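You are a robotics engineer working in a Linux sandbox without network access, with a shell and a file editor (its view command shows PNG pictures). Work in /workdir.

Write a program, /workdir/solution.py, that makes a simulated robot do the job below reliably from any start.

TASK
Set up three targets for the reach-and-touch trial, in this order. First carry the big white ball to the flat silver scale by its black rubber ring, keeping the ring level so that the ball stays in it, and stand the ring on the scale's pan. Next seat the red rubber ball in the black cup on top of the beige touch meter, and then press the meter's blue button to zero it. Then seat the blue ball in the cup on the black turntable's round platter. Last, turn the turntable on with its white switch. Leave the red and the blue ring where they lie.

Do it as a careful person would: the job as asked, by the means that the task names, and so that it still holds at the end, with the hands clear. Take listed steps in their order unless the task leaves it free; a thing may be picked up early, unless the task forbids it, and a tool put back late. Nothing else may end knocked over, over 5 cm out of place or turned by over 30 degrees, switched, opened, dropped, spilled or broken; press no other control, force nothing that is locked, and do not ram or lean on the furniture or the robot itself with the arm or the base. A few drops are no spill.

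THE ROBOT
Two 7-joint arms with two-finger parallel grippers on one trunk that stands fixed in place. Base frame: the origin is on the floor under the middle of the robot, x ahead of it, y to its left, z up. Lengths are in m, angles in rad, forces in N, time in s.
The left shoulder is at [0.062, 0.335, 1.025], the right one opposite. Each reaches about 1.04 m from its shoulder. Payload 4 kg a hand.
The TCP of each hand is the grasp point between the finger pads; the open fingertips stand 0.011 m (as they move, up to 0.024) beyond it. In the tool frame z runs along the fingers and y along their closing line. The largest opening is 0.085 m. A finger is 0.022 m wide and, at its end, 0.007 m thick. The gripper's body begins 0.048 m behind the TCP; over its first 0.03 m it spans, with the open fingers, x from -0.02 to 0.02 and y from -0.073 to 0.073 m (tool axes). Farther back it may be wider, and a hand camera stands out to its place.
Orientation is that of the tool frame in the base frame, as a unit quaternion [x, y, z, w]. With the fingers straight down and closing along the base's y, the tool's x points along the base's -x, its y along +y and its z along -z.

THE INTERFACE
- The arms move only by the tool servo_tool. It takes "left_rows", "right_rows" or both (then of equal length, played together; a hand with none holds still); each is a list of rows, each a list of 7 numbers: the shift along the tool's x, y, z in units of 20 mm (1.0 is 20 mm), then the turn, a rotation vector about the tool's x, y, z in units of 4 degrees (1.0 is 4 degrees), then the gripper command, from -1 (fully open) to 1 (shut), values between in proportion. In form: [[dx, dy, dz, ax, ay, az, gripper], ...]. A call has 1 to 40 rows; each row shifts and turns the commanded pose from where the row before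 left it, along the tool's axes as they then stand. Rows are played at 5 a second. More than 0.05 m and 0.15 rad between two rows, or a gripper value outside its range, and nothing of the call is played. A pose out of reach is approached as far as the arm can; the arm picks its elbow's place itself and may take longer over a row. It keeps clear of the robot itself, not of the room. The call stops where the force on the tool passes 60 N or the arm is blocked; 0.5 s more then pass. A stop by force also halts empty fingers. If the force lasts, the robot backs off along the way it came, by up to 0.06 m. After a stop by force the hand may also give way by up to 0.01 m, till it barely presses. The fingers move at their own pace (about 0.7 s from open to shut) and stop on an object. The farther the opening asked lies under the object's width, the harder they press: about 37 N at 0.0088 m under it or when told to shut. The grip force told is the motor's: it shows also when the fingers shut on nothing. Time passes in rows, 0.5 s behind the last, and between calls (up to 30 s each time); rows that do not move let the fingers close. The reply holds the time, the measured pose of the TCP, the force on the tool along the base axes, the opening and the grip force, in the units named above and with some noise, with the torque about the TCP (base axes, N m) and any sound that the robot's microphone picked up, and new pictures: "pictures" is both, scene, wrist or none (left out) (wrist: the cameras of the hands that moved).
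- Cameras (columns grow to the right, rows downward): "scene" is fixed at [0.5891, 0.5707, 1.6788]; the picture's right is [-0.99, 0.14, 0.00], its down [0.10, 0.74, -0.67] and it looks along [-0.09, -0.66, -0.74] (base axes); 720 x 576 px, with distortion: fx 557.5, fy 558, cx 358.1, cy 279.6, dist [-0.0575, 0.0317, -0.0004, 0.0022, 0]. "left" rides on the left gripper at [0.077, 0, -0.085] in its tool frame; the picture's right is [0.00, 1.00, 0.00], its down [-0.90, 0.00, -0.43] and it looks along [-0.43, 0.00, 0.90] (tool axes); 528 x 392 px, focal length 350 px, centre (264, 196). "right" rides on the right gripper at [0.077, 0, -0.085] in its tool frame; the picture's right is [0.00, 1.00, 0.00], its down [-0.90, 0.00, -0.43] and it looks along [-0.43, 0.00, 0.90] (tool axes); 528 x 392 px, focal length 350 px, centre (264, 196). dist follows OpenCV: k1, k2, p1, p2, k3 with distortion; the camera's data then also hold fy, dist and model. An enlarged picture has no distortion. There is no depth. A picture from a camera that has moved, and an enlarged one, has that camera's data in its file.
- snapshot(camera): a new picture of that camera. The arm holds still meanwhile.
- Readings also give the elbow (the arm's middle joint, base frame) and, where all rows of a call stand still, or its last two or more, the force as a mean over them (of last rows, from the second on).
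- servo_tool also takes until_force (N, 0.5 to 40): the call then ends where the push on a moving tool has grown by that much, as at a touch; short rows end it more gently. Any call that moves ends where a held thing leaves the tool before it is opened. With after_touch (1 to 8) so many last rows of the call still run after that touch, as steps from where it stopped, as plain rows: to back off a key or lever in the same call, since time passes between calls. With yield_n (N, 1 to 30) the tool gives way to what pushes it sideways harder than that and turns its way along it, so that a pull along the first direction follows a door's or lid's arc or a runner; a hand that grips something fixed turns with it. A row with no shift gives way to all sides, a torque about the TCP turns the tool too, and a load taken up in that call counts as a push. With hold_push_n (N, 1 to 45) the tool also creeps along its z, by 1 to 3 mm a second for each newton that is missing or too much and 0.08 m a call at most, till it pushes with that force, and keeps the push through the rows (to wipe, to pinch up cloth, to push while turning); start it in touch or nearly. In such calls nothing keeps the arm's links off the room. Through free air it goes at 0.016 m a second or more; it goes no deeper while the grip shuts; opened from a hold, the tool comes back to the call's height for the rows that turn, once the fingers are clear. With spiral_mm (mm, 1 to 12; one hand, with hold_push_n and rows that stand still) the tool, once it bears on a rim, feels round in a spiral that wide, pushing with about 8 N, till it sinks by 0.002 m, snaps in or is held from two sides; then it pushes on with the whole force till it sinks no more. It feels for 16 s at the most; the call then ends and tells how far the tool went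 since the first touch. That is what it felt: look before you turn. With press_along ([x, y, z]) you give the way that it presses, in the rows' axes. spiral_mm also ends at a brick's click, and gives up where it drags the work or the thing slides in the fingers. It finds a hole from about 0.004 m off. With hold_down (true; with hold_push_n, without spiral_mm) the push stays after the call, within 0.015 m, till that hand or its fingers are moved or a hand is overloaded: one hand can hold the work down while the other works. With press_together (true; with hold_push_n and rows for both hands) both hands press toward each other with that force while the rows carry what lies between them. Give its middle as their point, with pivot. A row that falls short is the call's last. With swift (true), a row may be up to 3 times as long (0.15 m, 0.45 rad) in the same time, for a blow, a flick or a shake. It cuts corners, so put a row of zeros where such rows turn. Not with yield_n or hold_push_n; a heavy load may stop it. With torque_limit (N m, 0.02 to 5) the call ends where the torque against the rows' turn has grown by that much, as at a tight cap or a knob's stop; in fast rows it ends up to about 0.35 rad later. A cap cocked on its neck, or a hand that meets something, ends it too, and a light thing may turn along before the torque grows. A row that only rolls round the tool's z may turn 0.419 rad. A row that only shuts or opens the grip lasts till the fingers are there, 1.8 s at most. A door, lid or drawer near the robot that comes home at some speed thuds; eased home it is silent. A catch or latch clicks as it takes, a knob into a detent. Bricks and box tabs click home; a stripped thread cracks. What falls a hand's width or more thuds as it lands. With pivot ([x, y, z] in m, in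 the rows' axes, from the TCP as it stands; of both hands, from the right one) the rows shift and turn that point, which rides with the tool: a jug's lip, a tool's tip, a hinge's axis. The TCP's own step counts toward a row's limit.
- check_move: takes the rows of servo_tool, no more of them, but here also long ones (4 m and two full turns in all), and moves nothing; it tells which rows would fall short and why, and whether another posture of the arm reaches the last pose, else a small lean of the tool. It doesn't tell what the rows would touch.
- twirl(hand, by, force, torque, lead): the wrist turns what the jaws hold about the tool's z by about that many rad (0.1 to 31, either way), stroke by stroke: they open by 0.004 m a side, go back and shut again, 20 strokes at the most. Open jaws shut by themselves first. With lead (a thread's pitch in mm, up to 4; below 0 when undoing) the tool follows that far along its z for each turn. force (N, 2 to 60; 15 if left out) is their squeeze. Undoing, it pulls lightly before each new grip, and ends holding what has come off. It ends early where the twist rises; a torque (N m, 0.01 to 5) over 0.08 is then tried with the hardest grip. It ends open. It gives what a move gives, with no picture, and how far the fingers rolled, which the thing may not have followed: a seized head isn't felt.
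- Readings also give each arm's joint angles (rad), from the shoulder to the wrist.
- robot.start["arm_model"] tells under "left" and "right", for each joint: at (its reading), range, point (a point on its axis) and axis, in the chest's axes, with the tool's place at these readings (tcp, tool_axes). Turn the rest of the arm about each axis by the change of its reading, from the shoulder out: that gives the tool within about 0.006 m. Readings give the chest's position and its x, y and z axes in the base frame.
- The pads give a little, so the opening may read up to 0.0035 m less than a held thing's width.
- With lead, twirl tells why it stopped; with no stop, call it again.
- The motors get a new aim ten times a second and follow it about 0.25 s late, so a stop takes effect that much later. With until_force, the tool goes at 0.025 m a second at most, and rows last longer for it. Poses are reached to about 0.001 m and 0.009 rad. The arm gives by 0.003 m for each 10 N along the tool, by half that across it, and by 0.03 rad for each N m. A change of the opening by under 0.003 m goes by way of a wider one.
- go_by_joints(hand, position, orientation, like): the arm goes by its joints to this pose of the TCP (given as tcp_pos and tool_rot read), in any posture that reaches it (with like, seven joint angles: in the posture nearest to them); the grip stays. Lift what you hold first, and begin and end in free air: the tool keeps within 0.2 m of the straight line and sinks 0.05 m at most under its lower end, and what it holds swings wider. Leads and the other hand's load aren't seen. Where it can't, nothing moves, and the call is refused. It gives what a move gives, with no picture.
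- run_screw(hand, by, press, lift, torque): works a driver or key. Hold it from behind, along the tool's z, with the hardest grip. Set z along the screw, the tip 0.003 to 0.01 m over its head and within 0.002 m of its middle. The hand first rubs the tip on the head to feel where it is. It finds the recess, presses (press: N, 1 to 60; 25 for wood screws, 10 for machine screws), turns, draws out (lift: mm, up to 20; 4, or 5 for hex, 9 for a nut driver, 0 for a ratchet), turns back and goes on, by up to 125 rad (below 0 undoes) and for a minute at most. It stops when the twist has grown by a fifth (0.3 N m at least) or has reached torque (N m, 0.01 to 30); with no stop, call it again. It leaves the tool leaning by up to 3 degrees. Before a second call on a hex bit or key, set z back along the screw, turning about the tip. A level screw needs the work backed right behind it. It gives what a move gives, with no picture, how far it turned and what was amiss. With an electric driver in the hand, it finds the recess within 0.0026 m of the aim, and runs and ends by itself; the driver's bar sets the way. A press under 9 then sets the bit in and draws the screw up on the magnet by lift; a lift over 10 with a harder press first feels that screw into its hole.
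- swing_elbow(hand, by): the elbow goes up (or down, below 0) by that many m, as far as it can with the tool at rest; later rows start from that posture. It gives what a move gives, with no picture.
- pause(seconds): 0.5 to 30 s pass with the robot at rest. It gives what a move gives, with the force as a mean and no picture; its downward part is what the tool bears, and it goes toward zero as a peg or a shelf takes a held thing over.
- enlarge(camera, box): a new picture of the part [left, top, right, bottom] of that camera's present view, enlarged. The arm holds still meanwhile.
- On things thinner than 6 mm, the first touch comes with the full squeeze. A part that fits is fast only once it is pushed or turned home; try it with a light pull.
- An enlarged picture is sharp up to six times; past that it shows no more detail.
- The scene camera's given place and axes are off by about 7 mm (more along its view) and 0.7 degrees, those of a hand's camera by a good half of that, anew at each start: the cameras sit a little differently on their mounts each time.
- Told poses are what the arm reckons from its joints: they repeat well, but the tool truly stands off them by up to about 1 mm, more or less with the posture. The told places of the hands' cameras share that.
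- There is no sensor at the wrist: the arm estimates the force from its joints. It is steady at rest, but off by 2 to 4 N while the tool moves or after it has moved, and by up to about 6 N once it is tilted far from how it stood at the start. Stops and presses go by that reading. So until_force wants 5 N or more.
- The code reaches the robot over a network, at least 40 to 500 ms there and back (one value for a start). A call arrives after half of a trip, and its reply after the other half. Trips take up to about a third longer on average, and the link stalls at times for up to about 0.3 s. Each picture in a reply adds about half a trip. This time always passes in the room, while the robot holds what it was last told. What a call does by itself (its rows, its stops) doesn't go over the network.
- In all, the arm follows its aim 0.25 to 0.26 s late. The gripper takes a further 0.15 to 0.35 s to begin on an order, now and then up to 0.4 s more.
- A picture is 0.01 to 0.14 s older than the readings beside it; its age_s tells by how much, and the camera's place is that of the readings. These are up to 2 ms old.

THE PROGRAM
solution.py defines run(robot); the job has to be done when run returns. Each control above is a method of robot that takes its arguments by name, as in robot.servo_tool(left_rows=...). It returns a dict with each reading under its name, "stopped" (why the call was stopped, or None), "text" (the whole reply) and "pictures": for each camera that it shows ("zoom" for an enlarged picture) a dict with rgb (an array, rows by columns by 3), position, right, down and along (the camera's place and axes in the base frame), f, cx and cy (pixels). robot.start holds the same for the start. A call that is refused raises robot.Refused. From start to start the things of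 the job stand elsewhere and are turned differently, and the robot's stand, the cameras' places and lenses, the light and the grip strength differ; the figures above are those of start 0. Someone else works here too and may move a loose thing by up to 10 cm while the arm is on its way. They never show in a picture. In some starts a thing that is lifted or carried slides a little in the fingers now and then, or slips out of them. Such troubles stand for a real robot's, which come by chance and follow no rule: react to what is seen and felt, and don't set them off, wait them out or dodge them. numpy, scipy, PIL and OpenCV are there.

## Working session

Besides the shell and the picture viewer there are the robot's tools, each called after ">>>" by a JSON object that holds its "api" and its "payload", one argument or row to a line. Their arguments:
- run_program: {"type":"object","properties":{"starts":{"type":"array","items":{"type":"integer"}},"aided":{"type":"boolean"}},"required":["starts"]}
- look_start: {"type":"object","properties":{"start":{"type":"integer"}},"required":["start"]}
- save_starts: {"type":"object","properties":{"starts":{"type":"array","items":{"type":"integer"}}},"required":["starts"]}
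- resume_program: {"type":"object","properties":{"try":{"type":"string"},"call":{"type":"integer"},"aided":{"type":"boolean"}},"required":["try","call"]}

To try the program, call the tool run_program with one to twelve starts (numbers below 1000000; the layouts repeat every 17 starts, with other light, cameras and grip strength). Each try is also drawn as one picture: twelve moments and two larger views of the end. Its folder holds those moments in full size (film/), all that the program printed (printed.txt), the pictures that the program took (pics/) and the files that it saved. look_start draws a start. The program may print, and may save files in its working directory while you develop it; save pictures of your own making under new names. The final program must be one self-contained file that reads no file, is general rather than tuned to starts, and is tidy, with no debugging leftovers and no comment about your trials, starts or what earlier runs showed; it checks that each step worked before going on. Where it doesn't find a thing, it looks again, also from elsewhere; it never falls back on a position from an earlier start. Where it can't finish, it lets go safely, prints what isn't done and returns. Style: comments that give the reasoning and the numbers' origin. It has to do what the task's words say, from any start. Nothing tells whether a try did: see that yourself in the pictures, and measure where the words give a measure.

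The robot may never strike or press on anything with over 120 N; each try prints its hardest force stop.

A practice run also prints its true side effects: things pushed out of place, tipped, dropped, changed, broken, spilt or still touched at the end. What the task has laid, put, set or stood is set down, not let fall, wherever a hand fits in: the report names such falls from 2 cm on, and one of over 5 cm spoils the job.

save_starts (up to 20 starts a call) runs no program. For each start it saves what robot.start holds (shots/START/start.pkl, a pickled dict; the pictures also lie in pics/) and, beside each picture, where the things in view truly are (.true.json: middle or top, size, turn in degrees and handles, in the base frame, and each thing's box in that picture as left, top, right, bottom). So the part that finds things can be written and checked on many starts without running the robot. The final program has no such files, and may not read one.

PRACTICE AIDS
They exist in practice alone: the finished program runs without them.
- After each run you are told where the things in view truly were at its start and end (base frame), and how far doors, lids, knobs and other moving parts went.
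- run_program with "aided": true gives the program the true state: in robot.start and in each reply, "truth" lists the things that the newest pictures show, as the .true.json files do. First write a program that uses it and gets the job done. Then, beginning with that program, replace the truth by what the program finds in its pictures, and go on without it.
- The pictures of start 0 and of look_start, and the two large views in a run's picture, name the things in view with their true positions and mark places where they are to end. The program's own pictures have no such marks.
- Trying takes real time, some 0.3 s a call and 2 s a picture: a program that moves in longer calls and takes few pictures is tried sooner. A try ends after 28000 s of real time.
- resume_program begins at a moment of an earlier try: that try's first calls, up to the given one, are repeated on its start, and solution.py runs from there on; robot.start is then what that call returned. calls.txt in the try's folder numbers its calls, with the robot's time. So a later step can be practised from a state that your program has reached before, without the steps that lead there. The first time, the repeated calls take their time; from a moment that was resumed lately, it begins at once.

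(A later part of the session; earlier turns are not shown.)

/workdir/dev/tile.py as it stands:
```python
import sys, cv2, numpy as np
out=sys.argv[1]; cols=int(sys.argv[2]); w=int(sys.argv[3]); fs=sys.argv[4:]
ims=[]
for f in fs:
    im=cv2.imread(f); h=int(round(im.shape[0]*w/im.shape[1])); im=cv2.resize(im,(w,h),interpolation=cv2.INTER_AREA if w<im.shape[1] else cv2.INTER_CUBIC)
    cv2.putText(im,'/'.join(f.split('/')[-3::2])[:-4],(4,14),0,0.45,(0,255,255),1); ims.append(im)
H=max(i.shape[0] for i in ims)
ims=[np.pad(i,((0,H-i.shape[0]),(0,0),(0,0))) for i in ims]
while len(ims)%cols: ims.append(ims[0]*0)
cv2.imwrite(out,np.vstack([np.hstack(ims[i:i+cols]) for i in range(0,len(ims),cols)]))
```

View /workdir/dev/v.png

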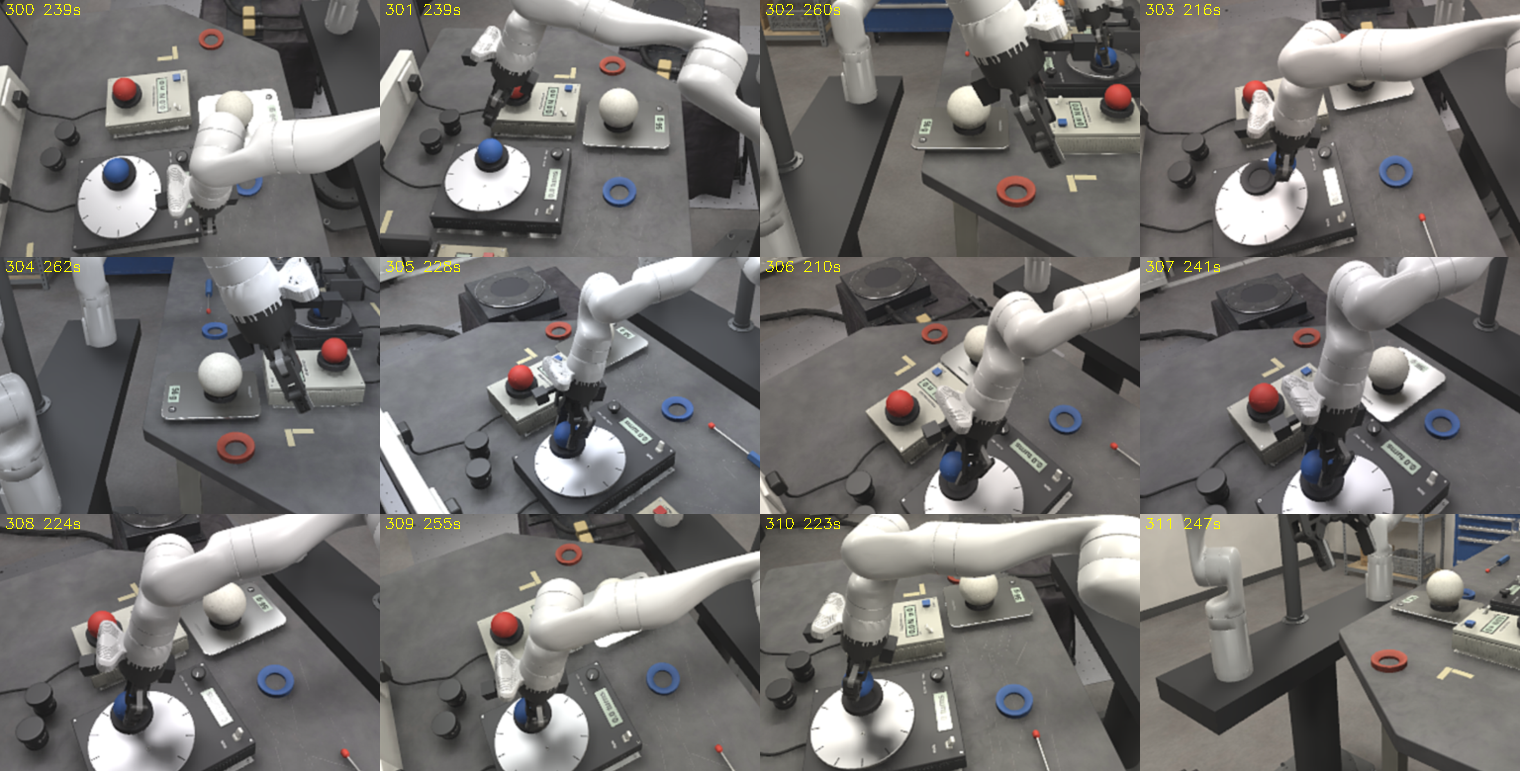

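```bash
cd /workdir; python dev/tile.py dev/v.png 3 480 $(ls runs/065_start303/film/*.png | sed -n '8p;9p;12p') $(ls runs/065_start309/film/*.png | sed -n '9p;10p;12p'); md5sum solution.py
```

```text
23e0143e6c177fc485358539021ee2ce  solution.py
```

View /workdir/dev/v.png

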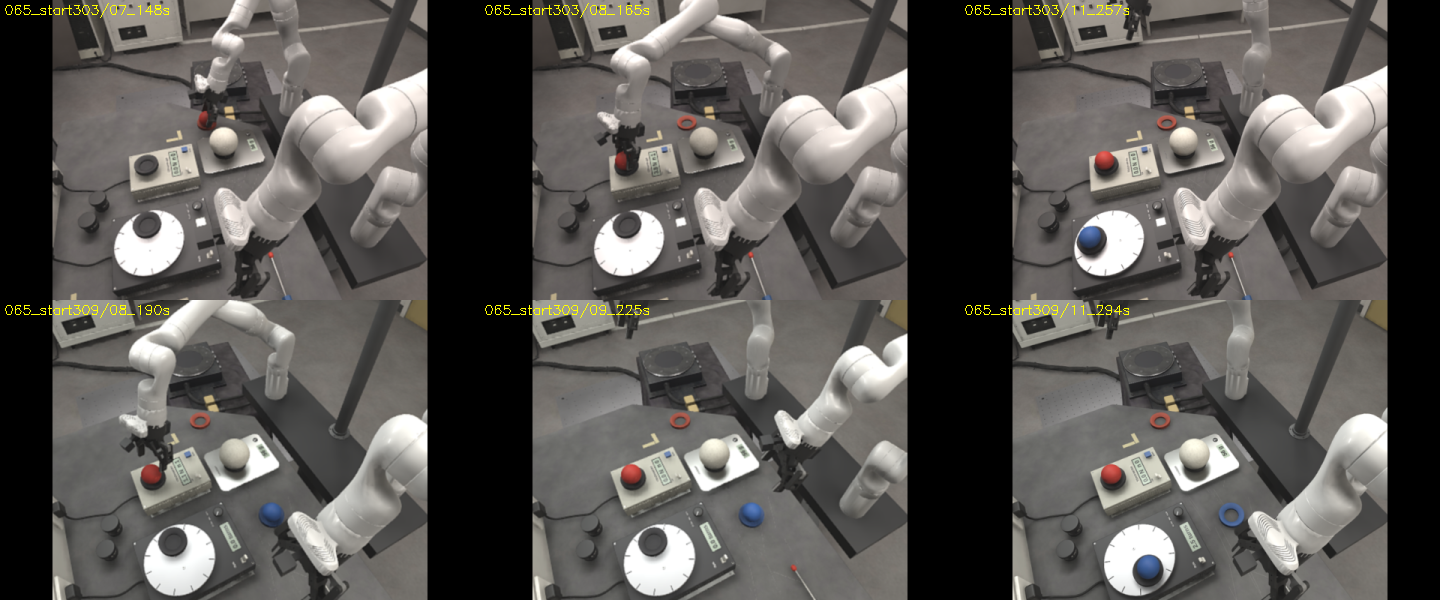

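>>> {"api": "run_program", "payload": {
  "starts": [181,183,220,222,138,165],
  "aided": true
}}

```text
start 181: the program ran to its end; ended at 260 s after 121 calls; force stops 0; side effects: none; picture: runs/066_start181/film.png
truly, at the start (base frame, m): rubber ball ring middle [0.71, -0.27, 0.857], turned -90.0 degrees; bench scale pan top [0.488, 0.065, 0.868], turned -90.0 degrees; red ball middle [0.52, -0.23, 0.88], turned -90.0 degrees; touch meter seat top [0.76, -0.02, 0.917], turned -90.0 degrees; zero button middle [0.629, -0.065, 0.909], slid to -0.0 (shut 0.0, open 0.004); blue ball middle [0.48, 0.23, 0.878], turned -90.0 degrees; turntable cup top [0.775, 0.195, 0.914], turned -90.0 degrees; turntable switch middle [0.622, 0.32, 0.905], turned to -25.0 degrees (shut -25.0, open 25.0); bench scale tare button middle [0.384, 0.01, 0.869], slid to -0.0 (shut 0.0, open 0.002); rubber ball ring middle [0.48, 0.23, 0.857], turned -90.0 degrees; bench scale middle [0.47, 0.065, 0.859], turned -90.0 degrees; rubber ball ring middle [0.52, -0.23, 0.857], turned -90.0 degrees; speed dial middle [0.628, 0.17, 0.91], turned to -50.0 degrees (shut -50.0, open 50.0); touch meter switch middle [0.633, 0.028, 0.91], turned to 25.0 degrees (shut -25.0, open 25.0)
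truly, at the end (base frame, m): rubber ball ring middle [0.49, 0.063, 0.875], turned -95.0 degrees; red ball middle [0.76, -0.02, 0.947], turned -79.0 degrees; touch meter seat top [0.76, -0.02, 0.917], turned -90.0 degrees; zero button middle [0.629, -0.065, 0.909], slid to -0.0 (shut 0.0, open 0.004); blue ball middle [0.819, 0.233, 0.941], turned -4.0 degrees; turntable cup top [0.82, 0.235, 0.914], turned -7.0 degrees; turntable switch middle [0.632, 0.32, 0.905], turned to 25.0 degrees (shut -25.0, open 25.0); reset button middle [0.73, 0.435, 0.899], slid to -0.0 (shut 0.0, open 0.004); touch probe middle [0.46, 0.574, 0.86], turned -90.0 degrees; rubber ball ring middle [0.52, -0.23, 0.857], turned -90.0 degrees; rubber ball ring middle [0.48, 0.23, 0.857], turned -90.0 degrees; speed dial middle [0.628, 0.17, 0.91], turned to -50.0 degrees (shut -50.0, open 50.0); turntable platter middle [0.783, 0.239, 0.906], turned to 803.4 degrees (shut 0.0, open 360.0)
truly, parts that move: zero button slides from 0 (shut) to 4 (open) mm: -0 at the start, -0 to 4 on the way, -0 at the end; turntable switch turns from -25 (shut) to 25 (open) degrees: -25 at the start, -25 to 25 on the way, 25 at the end; bench scale tare button slides from 0 (shut) to 2 (open) mm: -0 at the start, -0 to -0 on the way, -0 at the end; speed dial turns from -50 (shut) to 50 (open) degrees: -50 at the start, -50 to -50 on the way, -50 at the end; touch meter switch turns from -25 (shut) to 25 (open) degrees: 25 at the start, 25 to 25 on the way, 25 at the end; turntable platter turns from 0 (shut) to 360 (open) degrees: 0 at the start, 0 to 803.4 on the way, 803.4 at the end; touch meter cup slides from -1 (shut) to 6 (open) mm: 0 at the start, 0 to 2.4 on the way, 0.8 at the end; reset button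 slides from 0 (shut) to 4 (open) mm: -0 at the start, -0 to -0 on the way, -0 at the end
Done: find the things
Done: stand the white ball's ring on the scale
Done: seat the red ball on the meter
Done: zero the meter
Done: seat the blue ball on the turntable
Done: switch the turntable on

start 183: the program ran to its end; ended at 285 s after 121 calls; force stops 0; side effects: none; picture: runs/066_start183/film.png
truly, at the start (base frame, m): rubber ball ring middle [0.71, -0.27, 0.857], turned -90.0 degrees; bench scale pan top [0.419, -0.02, 0.868], turned -90.0 degrees; red ball middle [0.52, -0.23, 0.88], turned -90.0 degrees; touch meter seat top [0.76, -0.02, 0.917], turned -90.0 degrees; zero button middle [0.629, -0.065, 0.909], slid to -0.0 (shut 0.0, open 0.004); blue ball middle [0.48, 0.23, 0.878], turned -90.0 degrees; turntable cup top [0.775, 0.195, 0.914], turned -90.0 degrees; turntable switch middle [0.622, 0.32, 0.905], turned to -25.0 degrees (shut -25.0, open 25.0); rubber ball ring middle [0.48, 0.23, 0.857], turned -90.0 degrees; rubber ball ring middle [0.52, -0.23, 0.857], turned -90.0 degrees; bench scale tare button middle [0.315, -0.075, 0.869], slid to -0.0 (shut 0.0, open 0.002); bench scale middle [0.401, -0.02, 0.859], turned -90.0 degrees; speed dial middle [0.628, 0.17, 0.91], turned to -50.0 degrees (shut -50.0, open 50.0); touch meter switch middle [0.633, 0.028, 0.91], turned to 25.0 degrees (shut -25.0, open 25.0); white ball middle [0.71, -0.27, 0.902], turned -90.0 degrees; touch probe middle [0.391, 0.489, 0.86], turned -90.0 degrees
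truly, at the end (base frame, m): rubber ball ring middle [0.422, -0.021, 0.875], turned -88.0 degrees; red ball middle [0.76, -0.02, 0.947], turned -79.0 degrees; touch meter seat top [0.76, -0.02, 0.917], turned -90.0 degrees; zero button middle [0.629, -0.065, 0.909], slid to -0.0 (shut 0.0, open 0.004); blue ball middle [0.762, 0.283, 0.941], turned 105.0 degrees; turntable cup top [0.765, 0.284, 0.914], turned 103.0 degrees; turntable switch middle [0.632, 0.32, 0.905], turned to 25.0 degrees (shut -25.0, open 25.0); reset button middle [0.73, 0.435, 0.899], slid to -0.0 (shut 0.0, open 0.004); touch probe middle [0.391, 0.489, 0.86], turned -90.0 degrees; rubber ball ring middle [0.52, -0.23, 0.857], turned -90.0 degrees; rubber ball ring middle [0.48, 0.23, 0.857], turned -90.0 degrees; speed dial middle [0.628, 0.17, 0.91], turned to -50.0 degrees (shut -50.0, open 50.0); turntable platter middle [0.773, 0.247, 0.906], turned to 912.5 degrees (shut 0.0, open 360.0)
truly, parts that move: zero button slides from 0 (shut) to 4 (open) mm: -0 at the start, -0 to 4 on the way, -0 at the end; turntable switch turns from -25 (shut) to 25 (open) degrees: -25 at the start, -25 to 25 on the way, 25 at the end; bench scale tare button slides from 0 (shut) to 2 (open) mm: -0 at the start, -0 to -0 on the way, -0 at the end; speed dial turns from -50 (shut) to 50 (open) degrees: -50 at the start, -50 to -50 on the way, -50 at the end; touch meter switch turns from -25 (shut) to 25 (open) degrees: 25 at the start, 25 to 25 on the way, 25 at the end; turntable platter turns from 0 (shut) to 360 (open) degrees: 0 at the start, 0 to 912.5 on the way, 912.5 at the end; touch meter cup slides from -1 (shut) to 6 (open) mm: 0 at the start, 0 to 2.3 on the way, 0.8 at the end; reset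 button slides from 0 (shut) to 4 (open) mm: -0 at the start, -0 to -0 on the way, -0 at the end
Done: find the things
Done: stand the white ball's ring on the scale
Done: seat the red ball on the meter
Done: zero the meter
Done: seat the blue ball on the turntable
Done: switch the turntable on

start 220: the program ran to its end; ended at 413 s after 207 calls; force stops 0; side effects: none; picture: runs/066_start220/film.png
truly, at the start (base frame, m): rubber ball ring middle [0.71, -0.27, 0.857], turned -90.0 degrees; bench scale pan top [0.488, -0.083, 0.868], turned -90.0 degrees; red ball middle [0.52, -0.23, 0.88], turned -90.0 degrees; touch meter seat top [0.76, -0.02, 0.917], turned -90.0 degrees; zero button middle [0.629, -0.065, 0.909], slid to -0.0 (shut 0.0, open 0.004); blue ball middle [0.48, 0.23, 0.878], turned -90.0 degrees; turntable cup top [0.775, 0.195, 0.914], turned -90.0 degrees; turntable switch middle [0.622, 0.32, 0.905], turned to -25.0 degrees (shut -25.0, open 25.0); rubber ball ring middle [0.48, 0.23, 0.857], turned -90.0 degrees; speed dial middle [0.628, 0.17, 0.91], turned to -50.0 degrees (shut -50.0, open 50.0); touch meter switch middle [0.633, 0.028, 0.91], turned to 25.0 degrees (shut -25.0, open 25.0)
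truly, at the end (base frame, m): rubber ball ring middle [0.486, -0.079, 0.875], turned -103.0 degrees; red ball middle [0.761, -0.021, 0.947], turned -94.0 degrees; touch meter seat top [0.76, -0.02, 0.917], turned -90.0 degrees; zero button middle [0.629, -0.065, 0.909], slid to -0.0 (shut 0.0, open 0.004); blue ball middle [0.813, 0.263, 0.941], turned 32.0 degrees; turntable cup top [0.814, 0.262, 0.914], turned 30.0 degrees; turntable switch middle [0.632, 0.32, 0.905], turned to 25.0 degrees (shut -25.0, open 25.0); touch probe middle [0.46, 0.426, 0.86], turned -90.0 degrees; reset button middle [0.73, 0.435, 0.899], slid to -0.0 (shut 0.0, open 0.004); rubber ball ring middle [0.52, -0.23, 0.857], turned -90.0 degrees; rubber ball ring middle [0.48, 0.23, 0.857], turned -90.0 degrees; speed dial middle [0.628, 0.17, 0.91], turned to -50.0 degrees (shut -50.0, open 50.0); turntable platter middle [0.782, 0.244, 0.906], turned to 839.5 degrees (shut 0.0, open 360.0); white ball middle [0.486, -0.079, 0.92], turned -118.0 degrees
truly, parts that move: zero button slides from 0 (shut) to 4 (open) mm: -0 at the start, -0 to 4 on the way, -0 at the end; turntable switch turns from -25 (shut) to 25 (open) degrees: -25 at the start, -25 to 25 on the way, 25 at the end; speed dial turns from -50 (shut) to 50 (open) degrees: -50 at the start, -50 to -50 on the way, -50 at the end; touch meter switch turns from -25 (shut) to 25 (open) degrees: 25 at the start, 25 to 25 on the way, 25 at the end; turntable platter turns from 0 (shut) to 360 (open) degrees: 0 at the start, 0 to 839.5 on the way, 839.5 at the end; touch meter cup slides from -1 (shut) to 6 (open) mm: 0 at the start, 0 to 2.2 on the way, 0.8 at the end; reset button slides from 0 (shut) to 4 (open) mm: -0 at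 the start, -0 to -0 on the way, -0 at the end; bench scale tare button slides from 0 (shut) to 2 (open) mm: -0 at the start, -0 to -0 on the way, -0 at the end
Done: find the things
Trying to stand the white ball's ring on the scale: the right hand was stopped: stopped in row 7 (right hand): the held thing left the tool; the commanded pose is now the measured one
Done: stand the white ball's ring on the scale
Done: seat the red ball on the meter
Done: zero the meter
Done: seat the blue ball on the turntable
Done: switch the turntable on

start 222: the program ran to its end; ended at 279 s after 121 calls; force stops 0; side effects: none; picture: runs/066_start222/film.png
truly, at the start (base frame, m): rubber ball ring middle [0.71, -0.27, 0.857], turned -90.0 degrees; bench scale pan top [0.488, 0.068, 0.868], turned -90.0 degrees; red ball middle [0.52, -0.23, 0.88], turned -90.0 degrees; touch meter seat top [0.76, -0.02, 0.917], turned -90.0 degrees; zero button middle [0.629, -0.065, 0.909], slid to -0.0 (shut 0.0, open 0.004); blue ball middle [0.48, 0.23, 0.878], turned -90.0 degrees; turntable cup top [0.775, 0.195, 0.914], turned -90.0 degrees; turntable switch middle [0.622, 0.32, 0.905], turned to -25.0 degrees (shut -25.0, open 25.0); rubber ball ring middle [0.48, 0.23, 0.857], turned -90.0 degrees; speed dial middle [0.628, 0.17, 0.91], turned to -50.0 degrees (shut -50.0, open 50.0); bench scale middle [0.47, 0.068, 0.859], turned -90.0 degrees; bench scale tare button middle [0.384, 0.013, 0.869], slid to -0.0 (shut 0.0, open 0.002); touch meter switch middle [0.633, 0.028, 0.91], turned to 25.0 degrees (shut -25.0, open 25.0); rubber ball ring middle [0.52, -0.23, 0.857], turned -90.0 degrees; turntable platter middle [0.775, 0.232, 0.906], turned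 to 0.0 degrees (shut 0.0, open 360.0)
truly, at the end (base frame, m): rubber ball ring middle [0.49, 0.069, 0.875], turned -96.0 degrees; red ball middle [0.76, -0.02, 0.947], turned -79.0 degrees; touch meter seat top [0.76, -0.02, 0.917], turned -90.0 degrees; zero button middle [0.629, -0.065, 0.909], slid to -0.0 (shut 0.0, open 0.004); blue ball middle [0.77, 0.285, 0.941], turned 102.0 degrees; turntable cup top [0.768, 0.284, 0.914], turned 99.0 degrees; turntable switch middle [0.632, 0.32, 0.905], turned to 25.0 degrees (shut -25.0, open 25.0); roll timer switch middle [0.723, 0.505, 0.9], turned to -25.0 degrees (shut -25.0, open 25.0); reset button middle [0.73, 0.435, 0.899], slid to -0.0 (shut 0.0, open 0.004); touch probe middle [0.46, 0.577, 0.86], turned -90.0 degrees; rubber ball ring middle [0.52, -0.23, 0.857], turned -90.0 degrees; rubber ball ring middle [0.48, 0.23, 0.857], turned -90.0 degrees; speed dial middle [0.628, 0.17, 0.91], turned to -50.0 degrees (shut -50.0, open 50.0); turntable platter middle [0.774, 0.247, 0.906], turned to 908.6 degrees (shut 0.0, open 360.0); white ball middle [0.49, 0.069, 0.92], turned -102.0 degrees
truly, parts that move: zero button slides from 0 (shut) to 4 (open) mm: -0 at the start, -0 to 4 on the way, -0 at the end; turntable switch turns from -25 (shut) to 25 (open) degrees: -25 at the start, -25 to 25 on the way, 25 at the end; speed dial turns from -50 (shut) to 50 (open) degrees: -50 at the start, -50 to -50 on the way, -50 at the end; bench scale tare button slides from 0 (shut) to 2 (open) mm: -0 at the start, -0 to -0 on the way, -0 at the end; touch meter switch turns from -25 (shut) to 25 (open) degrees: 25 at the start, 25 to 25 on the way, 25 at the end; turntable platter turns from 0 (shut)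 to 360 (open) degrees: 0 at the start, -0.4 to 908.6 on the way, 908.6 at the end; touch meter cup slides from -1 (shut) to 6 (open) mm: 0 at the start, 0 to 2.4 on the way, 0.8 at the end; reset button slides from 0 (shut) to 4 (open) mm: -0 at the start, -0 to -0 on the way, -0 at the end
Done: find the things
Done: stand the white ball's ring on the scale
Done: seat the red ball on the meter
Done: zero the meter
Done: seat the blue ball on the turntable
Done: switch the turntable on

start 138: the program ran to its end; ended at 261 s after 120 calls; force stops 0; side effects: none; picture: runs/066_start138/film.png
truly, at the start (base frame, m): rubber ball ring middle [0.66, -0.37, 0.857], turned -90.0 degrees; bench scale pan top [0.438, -0.075, 0.868], turned -90.0 degrees; red ball middle [0.47, -0.33, 0.88], turned -90.0 degrees; touch meter seat top [0.71, -0.12, 0.917], turned -90.0 degrees; zero button middle [0.579, -0.165, 0.909], slid to -0.0 (shut 0.0, open 0.004); blue ball middle [0.43, 0.13, 0.878], turned -90.0 degrees; turntable cup top [0.725, 0.095, 0.914], turned -90.0 degrees; turntable switch middle [0.572, 0.22, 0.905], turned to -25.0 degrees (shut -25.0, open 25.0); rubber ball ring middle [0.43, 0.13, 0.857], turned -90.0 degrees; bench scale tare button middle [0.334, -0.13, 0.869], slid to -0.0 (shut 0.0, open 0.002); speed dial middle [0.578, 0.07, 0.91], turned to -50.0 degrees (shut -50.0, open 50.0); bench scale middle [0.42, -0.075, 0.859], turned -90.0 degrees; rubber ball ring middle [0.47, -0.33, 0.857], turned -90.0 degrees; touch meter switch middle [0.583, -0.072, 0.91], turned to 25.0 degrees (shut -25.0, open 25.0)
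truly, at the end (base frame, m): rubber ball ring middle [0.44, -0.075, 0.875], turned -85.0 degrees; red ball middle [0.711, -0.12, 0.947], turned -42.0 degrees; touch meter seat top [0.71, -0.12, 0.917], turned -90.0 degrees; zero button middle [0.579, -0.165, 0.909], slid to -0.0 (shut 0.0, open 0.004); blue ball middle [0.77, 0.144, 0.941], turned 28.0 degrees; turntable cup top [0.77, 0.143, 0.914], turned 4.0 degrees; turntable switch middle [0.582, 0.22, 0.905], turned to 25.0 degrees (shut -25.0, open 25.0); roll timer switch middle [0.673, 0.405, 0.9], turned to -25.0 degrees (shut -25.0, open 25.0); reset button middle [0.68, 0.335, 0.899], slid to -0.0 (shut 0.0, open 0.004); touch probe middle [0.41, 0.434, 0.86], turned -90.0 degrees; rubber ball ring middle [0.47, -0.33, 0.857], turned -90.0 degrees; touch meter cup middle [0.71, -0.12, 0.919], slid to 0.0008 (shut -0.001, open 0.006); turntable platter middle [0.733, 0.14, 0.906], turned to 814.3 degrees (shut 0.0, open 360.0); touch meter switch middle [0.583, -0.072, 0.91], turned to 25.0 degrees (shut -25.0, open 25.0)
truly, parts that move: zero button slides from 0 (shut) to 4 (open) mm: -0 at the start, -0 to 4 on the way, -0 at the end; turntable switch turns from -25 (shut) to 25 (open) degrees: -25 at the start, -25 to 25 on the way, 25 at the end; bench scale tare button slides from 0 (shut) to 2 (open) mm: -0 at the start, -0 to -0 on the way, -0 at the end; speed dial turns from -50 (shut) to 50 (open) degrees: -50 at the start, -50 to -50 on the way, -50 at the end; touch meter switch turns from -25 (shut) to 25 (open) degrees: 25 at the start, 25 to 25 on the way, 25 at the end; turntable platter turns from 0 (shut) to 360 (open) degrees: 0 at the start, 0 to 814.3 on the way, 814.3 at the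 end; touch meter cup slides from -1 (shut) to 6 (open) mm: 0 at the start, 0 to 1.4 on the way, 0.8 at the end; reset button slides from 0 (shut) to 4 (open) mm: -0 at the start, -0 to -0 on the way, -0 at the end
Done: find the things
Done: stand the white ball's ring on the scale
Done: seat the red ball on the meter
Done: zero the meter
Done: seat the blue ball on the turntable
Done: switch the turntable on

start 165: the program ran to its end; ended at 607 s after 261 calls; force stops 0; side effects: none; picture: runs/066_start165/film.png
truly, at the start (base frame, m): rubber ball ring middle [0.76, -0.27, 0.857], turned -90.0 degrees; bench scale pan top [0.538, 0.016, 0.868], turned -90.0 degrees; red ball middle [0.57, -0.23, 0.88], turned -90.0 degrees; touch meter seat top [0.81, -0.02, 0.917], turned -90.0 degrees; zero button middle [0.679, -0.065, 0.909], slid to -0.0 (shut 0.0, open 0.004); blue ball middle [0.53, 0.23, 0.878], turned -90.0 degrees; turntable cup top [0.825, 0.195, 0.914], turned -90.0 degrees; turntable switch middle [0.672, 0.32, 0.905], turned to -25.0 degrees (shut -25.0, open 25.0); rubber ball ring middle [0.53, 0.23, 0.857], turned -90.0 degrees; speed dial middle [0.678, 0.17, 0.91], turned to -50.0 degrees (shut -50.0, open 50.0); bench scale middle [0.52, 0.016, 0.859], turned -90.0 degrees; bench scale tare button middle [0.434, -0.039, 0.869], slid to -0.0 (shut 0.0, open 0.002); touch meter switch middle [0.683, 0.028, 0.91], turned to 25.0 degrees (shut -25.0, open 25.0)
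truly, at the end (base frame, m): rubber ball ring middle [0.542, 0.022, 0.875], turned -105.0 degrees; red ball middle [0.809, -0.019, 0.947], turned -78.0 degrees; touch meter seat top [0.81, -0.02, 0.917], turned -90.0 degrees; zero button middle [0.679, -0.065, 0.909], slid to -0.0 (shut 0.0, open 0.004); blue ball middle [0.808, 0.199, 0.941], turned -106.0 degrees; turntable cup top [0.811, 0.197, 0.914], turned -109.0 degrees; turntable switch middle [0.682, 0.32, 0.905], turned to 25.0 degrees (shut -25.0, open 25.0); reset button middle [0.78, 0.435, 0.899], slid to -0.0 (shut 0.0, open 0.004); rubber ball ring middle [0.57, -0.23, 0.857], turned -90.0 degrees; rubber ball ring middle [0.53, 0.23, 0.857], turned -90.0 degrees; speed dial middle [0.678, 0.17, 0.91], turned to -50.0 degrees (shut -50.0, open 50.0); turntable platter middle [0.823, 0.233, 0.906], turned to 1061.5 degrees (shut 0.0, open 360.0)
truly, parts that move: zero button slides from 0 (shut) to 4 (open) mm: -0 at the start, -0 to 4 on the way, -0 at the end; turntable switch turns from -25 (shut) to 25 (open) degrees: -25 at the start, -25 to 25 on the way, 25 at the end; speed dial turns from -50 (shut) to 50 (open) degrees: -50 at the start, -50 to -50 on the way, -50 at the end; bench scale tare button slides from 0 (shut) to 2 (open) mm: -0 at the start, -0 to -0 on the way, -0 at the end; touch meter switch turns from -25 (shut) to 25 (open) degrees: 25 at the start, 25 to 25 on the way, 25 at the end; turntable platter turns from 0 (shut) to 360 (open) degrees: 0 at the start, 0 to 1061.5 on the way, 1061.5 at the end; touch meter cup slides from -1 (shut) to 6 (open) mm: 0 at the start, 0 to 2.1 on the way, 0.8 at the end; reset button slides from 0 (shut) to 4 (open) mm: -0 at the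 start, -0 to -0 on the way, -0 at the end
Done: find the things
Trying to stand the white ball's ring on the scale: the right hand was stopped: stopped in row 9 (right hand): the held thing left the tool; the commanded pose is now the measured one
Done: stand the white ball's ring on the scale
Done: seat the red ball on the meter
Done: zero the meter
Done: seat the blue ball on the turntable
Done: switch the turntable on
```

```bash
cd /workdir; md5sum solution.py dev/sol_065.py runs/065_start300/solution.py runs/066_start165/solution.py; grep -n -i -E "trace|truth|practice|open\(|import " solution.py; python - <<'EOF'
import cv2,glob,numpy as np
ims=[]
for s in (181,183,138,165):
    for f in sorted(glob.glob(f'runs/066_start{s}/film/*.png'))[9:12]:
        im=cv2.imread(f); h,w=im.shape[:2]
        im=im[int(.25*h):int(.95*h), int(.12*w):int(.85*w)]
        im=cv2.resize(im,(360,int(360*im.shape[0]/im.shape[1])),interpolation=cv2.INTER_AREA)
        cv2.putText(im,f'{s} {f.split("_")[-1][:-4]}',(4,14),0,0.5,(0,255,255),1); ims.append(im)
cv2.imwrite('dev/v.png',np.vstack([np.hstack(ims[i:i+3]) for i in range(0,12,3)]))
EOF
```

```text
23e0143e6c177fc485358539021ee2ce  solution.py
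23e0143e6c177fc485358539021ee2ce  dev/sol_065.py
23e0143e6c177fc485358539021ee2ce  runs/065_start300/solution.py
23e0143e6c177fc485358539021ee2ce  runs/066_start165/solution.py
11:from collections import deque, namedtuple
12:from itertools import cycle
14:import cv2
15:import numpy as np
16:from scipy.optimize import least_squares
17:from scipy.spatial.transform import Rotation
```

View /workdir/dev/v.png

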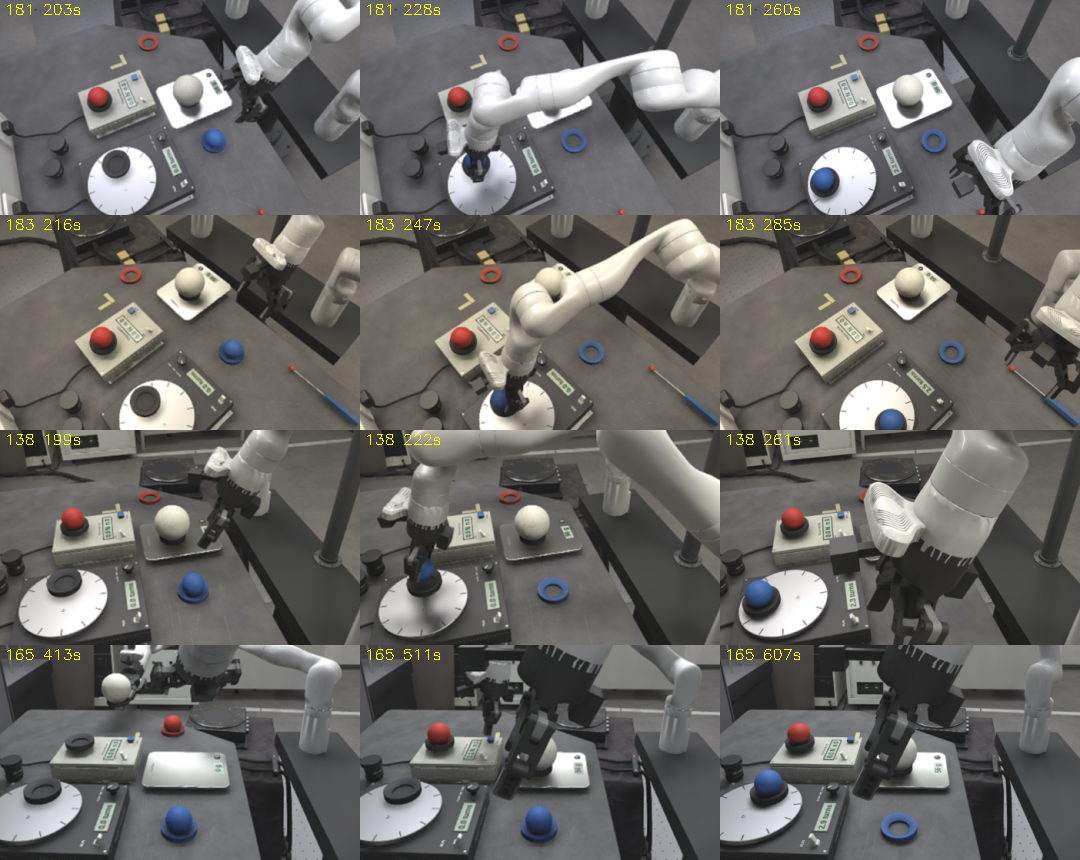

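```bash
cd /workdir && md5sum solution.py dev/sol_065.py && python3 -c "import ast;ast.parse(open('solution.py').read());print('parses')" && grep -nE "truth|open\(|pickle|np\.load|imread" solution.py; wc -l solution.py
```

```text
23e0143e6c177fc485358539021ee2ce  solution.py
23e0143e6c177fc485358539021ee2ce  dev/sol_065.py
parses
1372 solution.py
```

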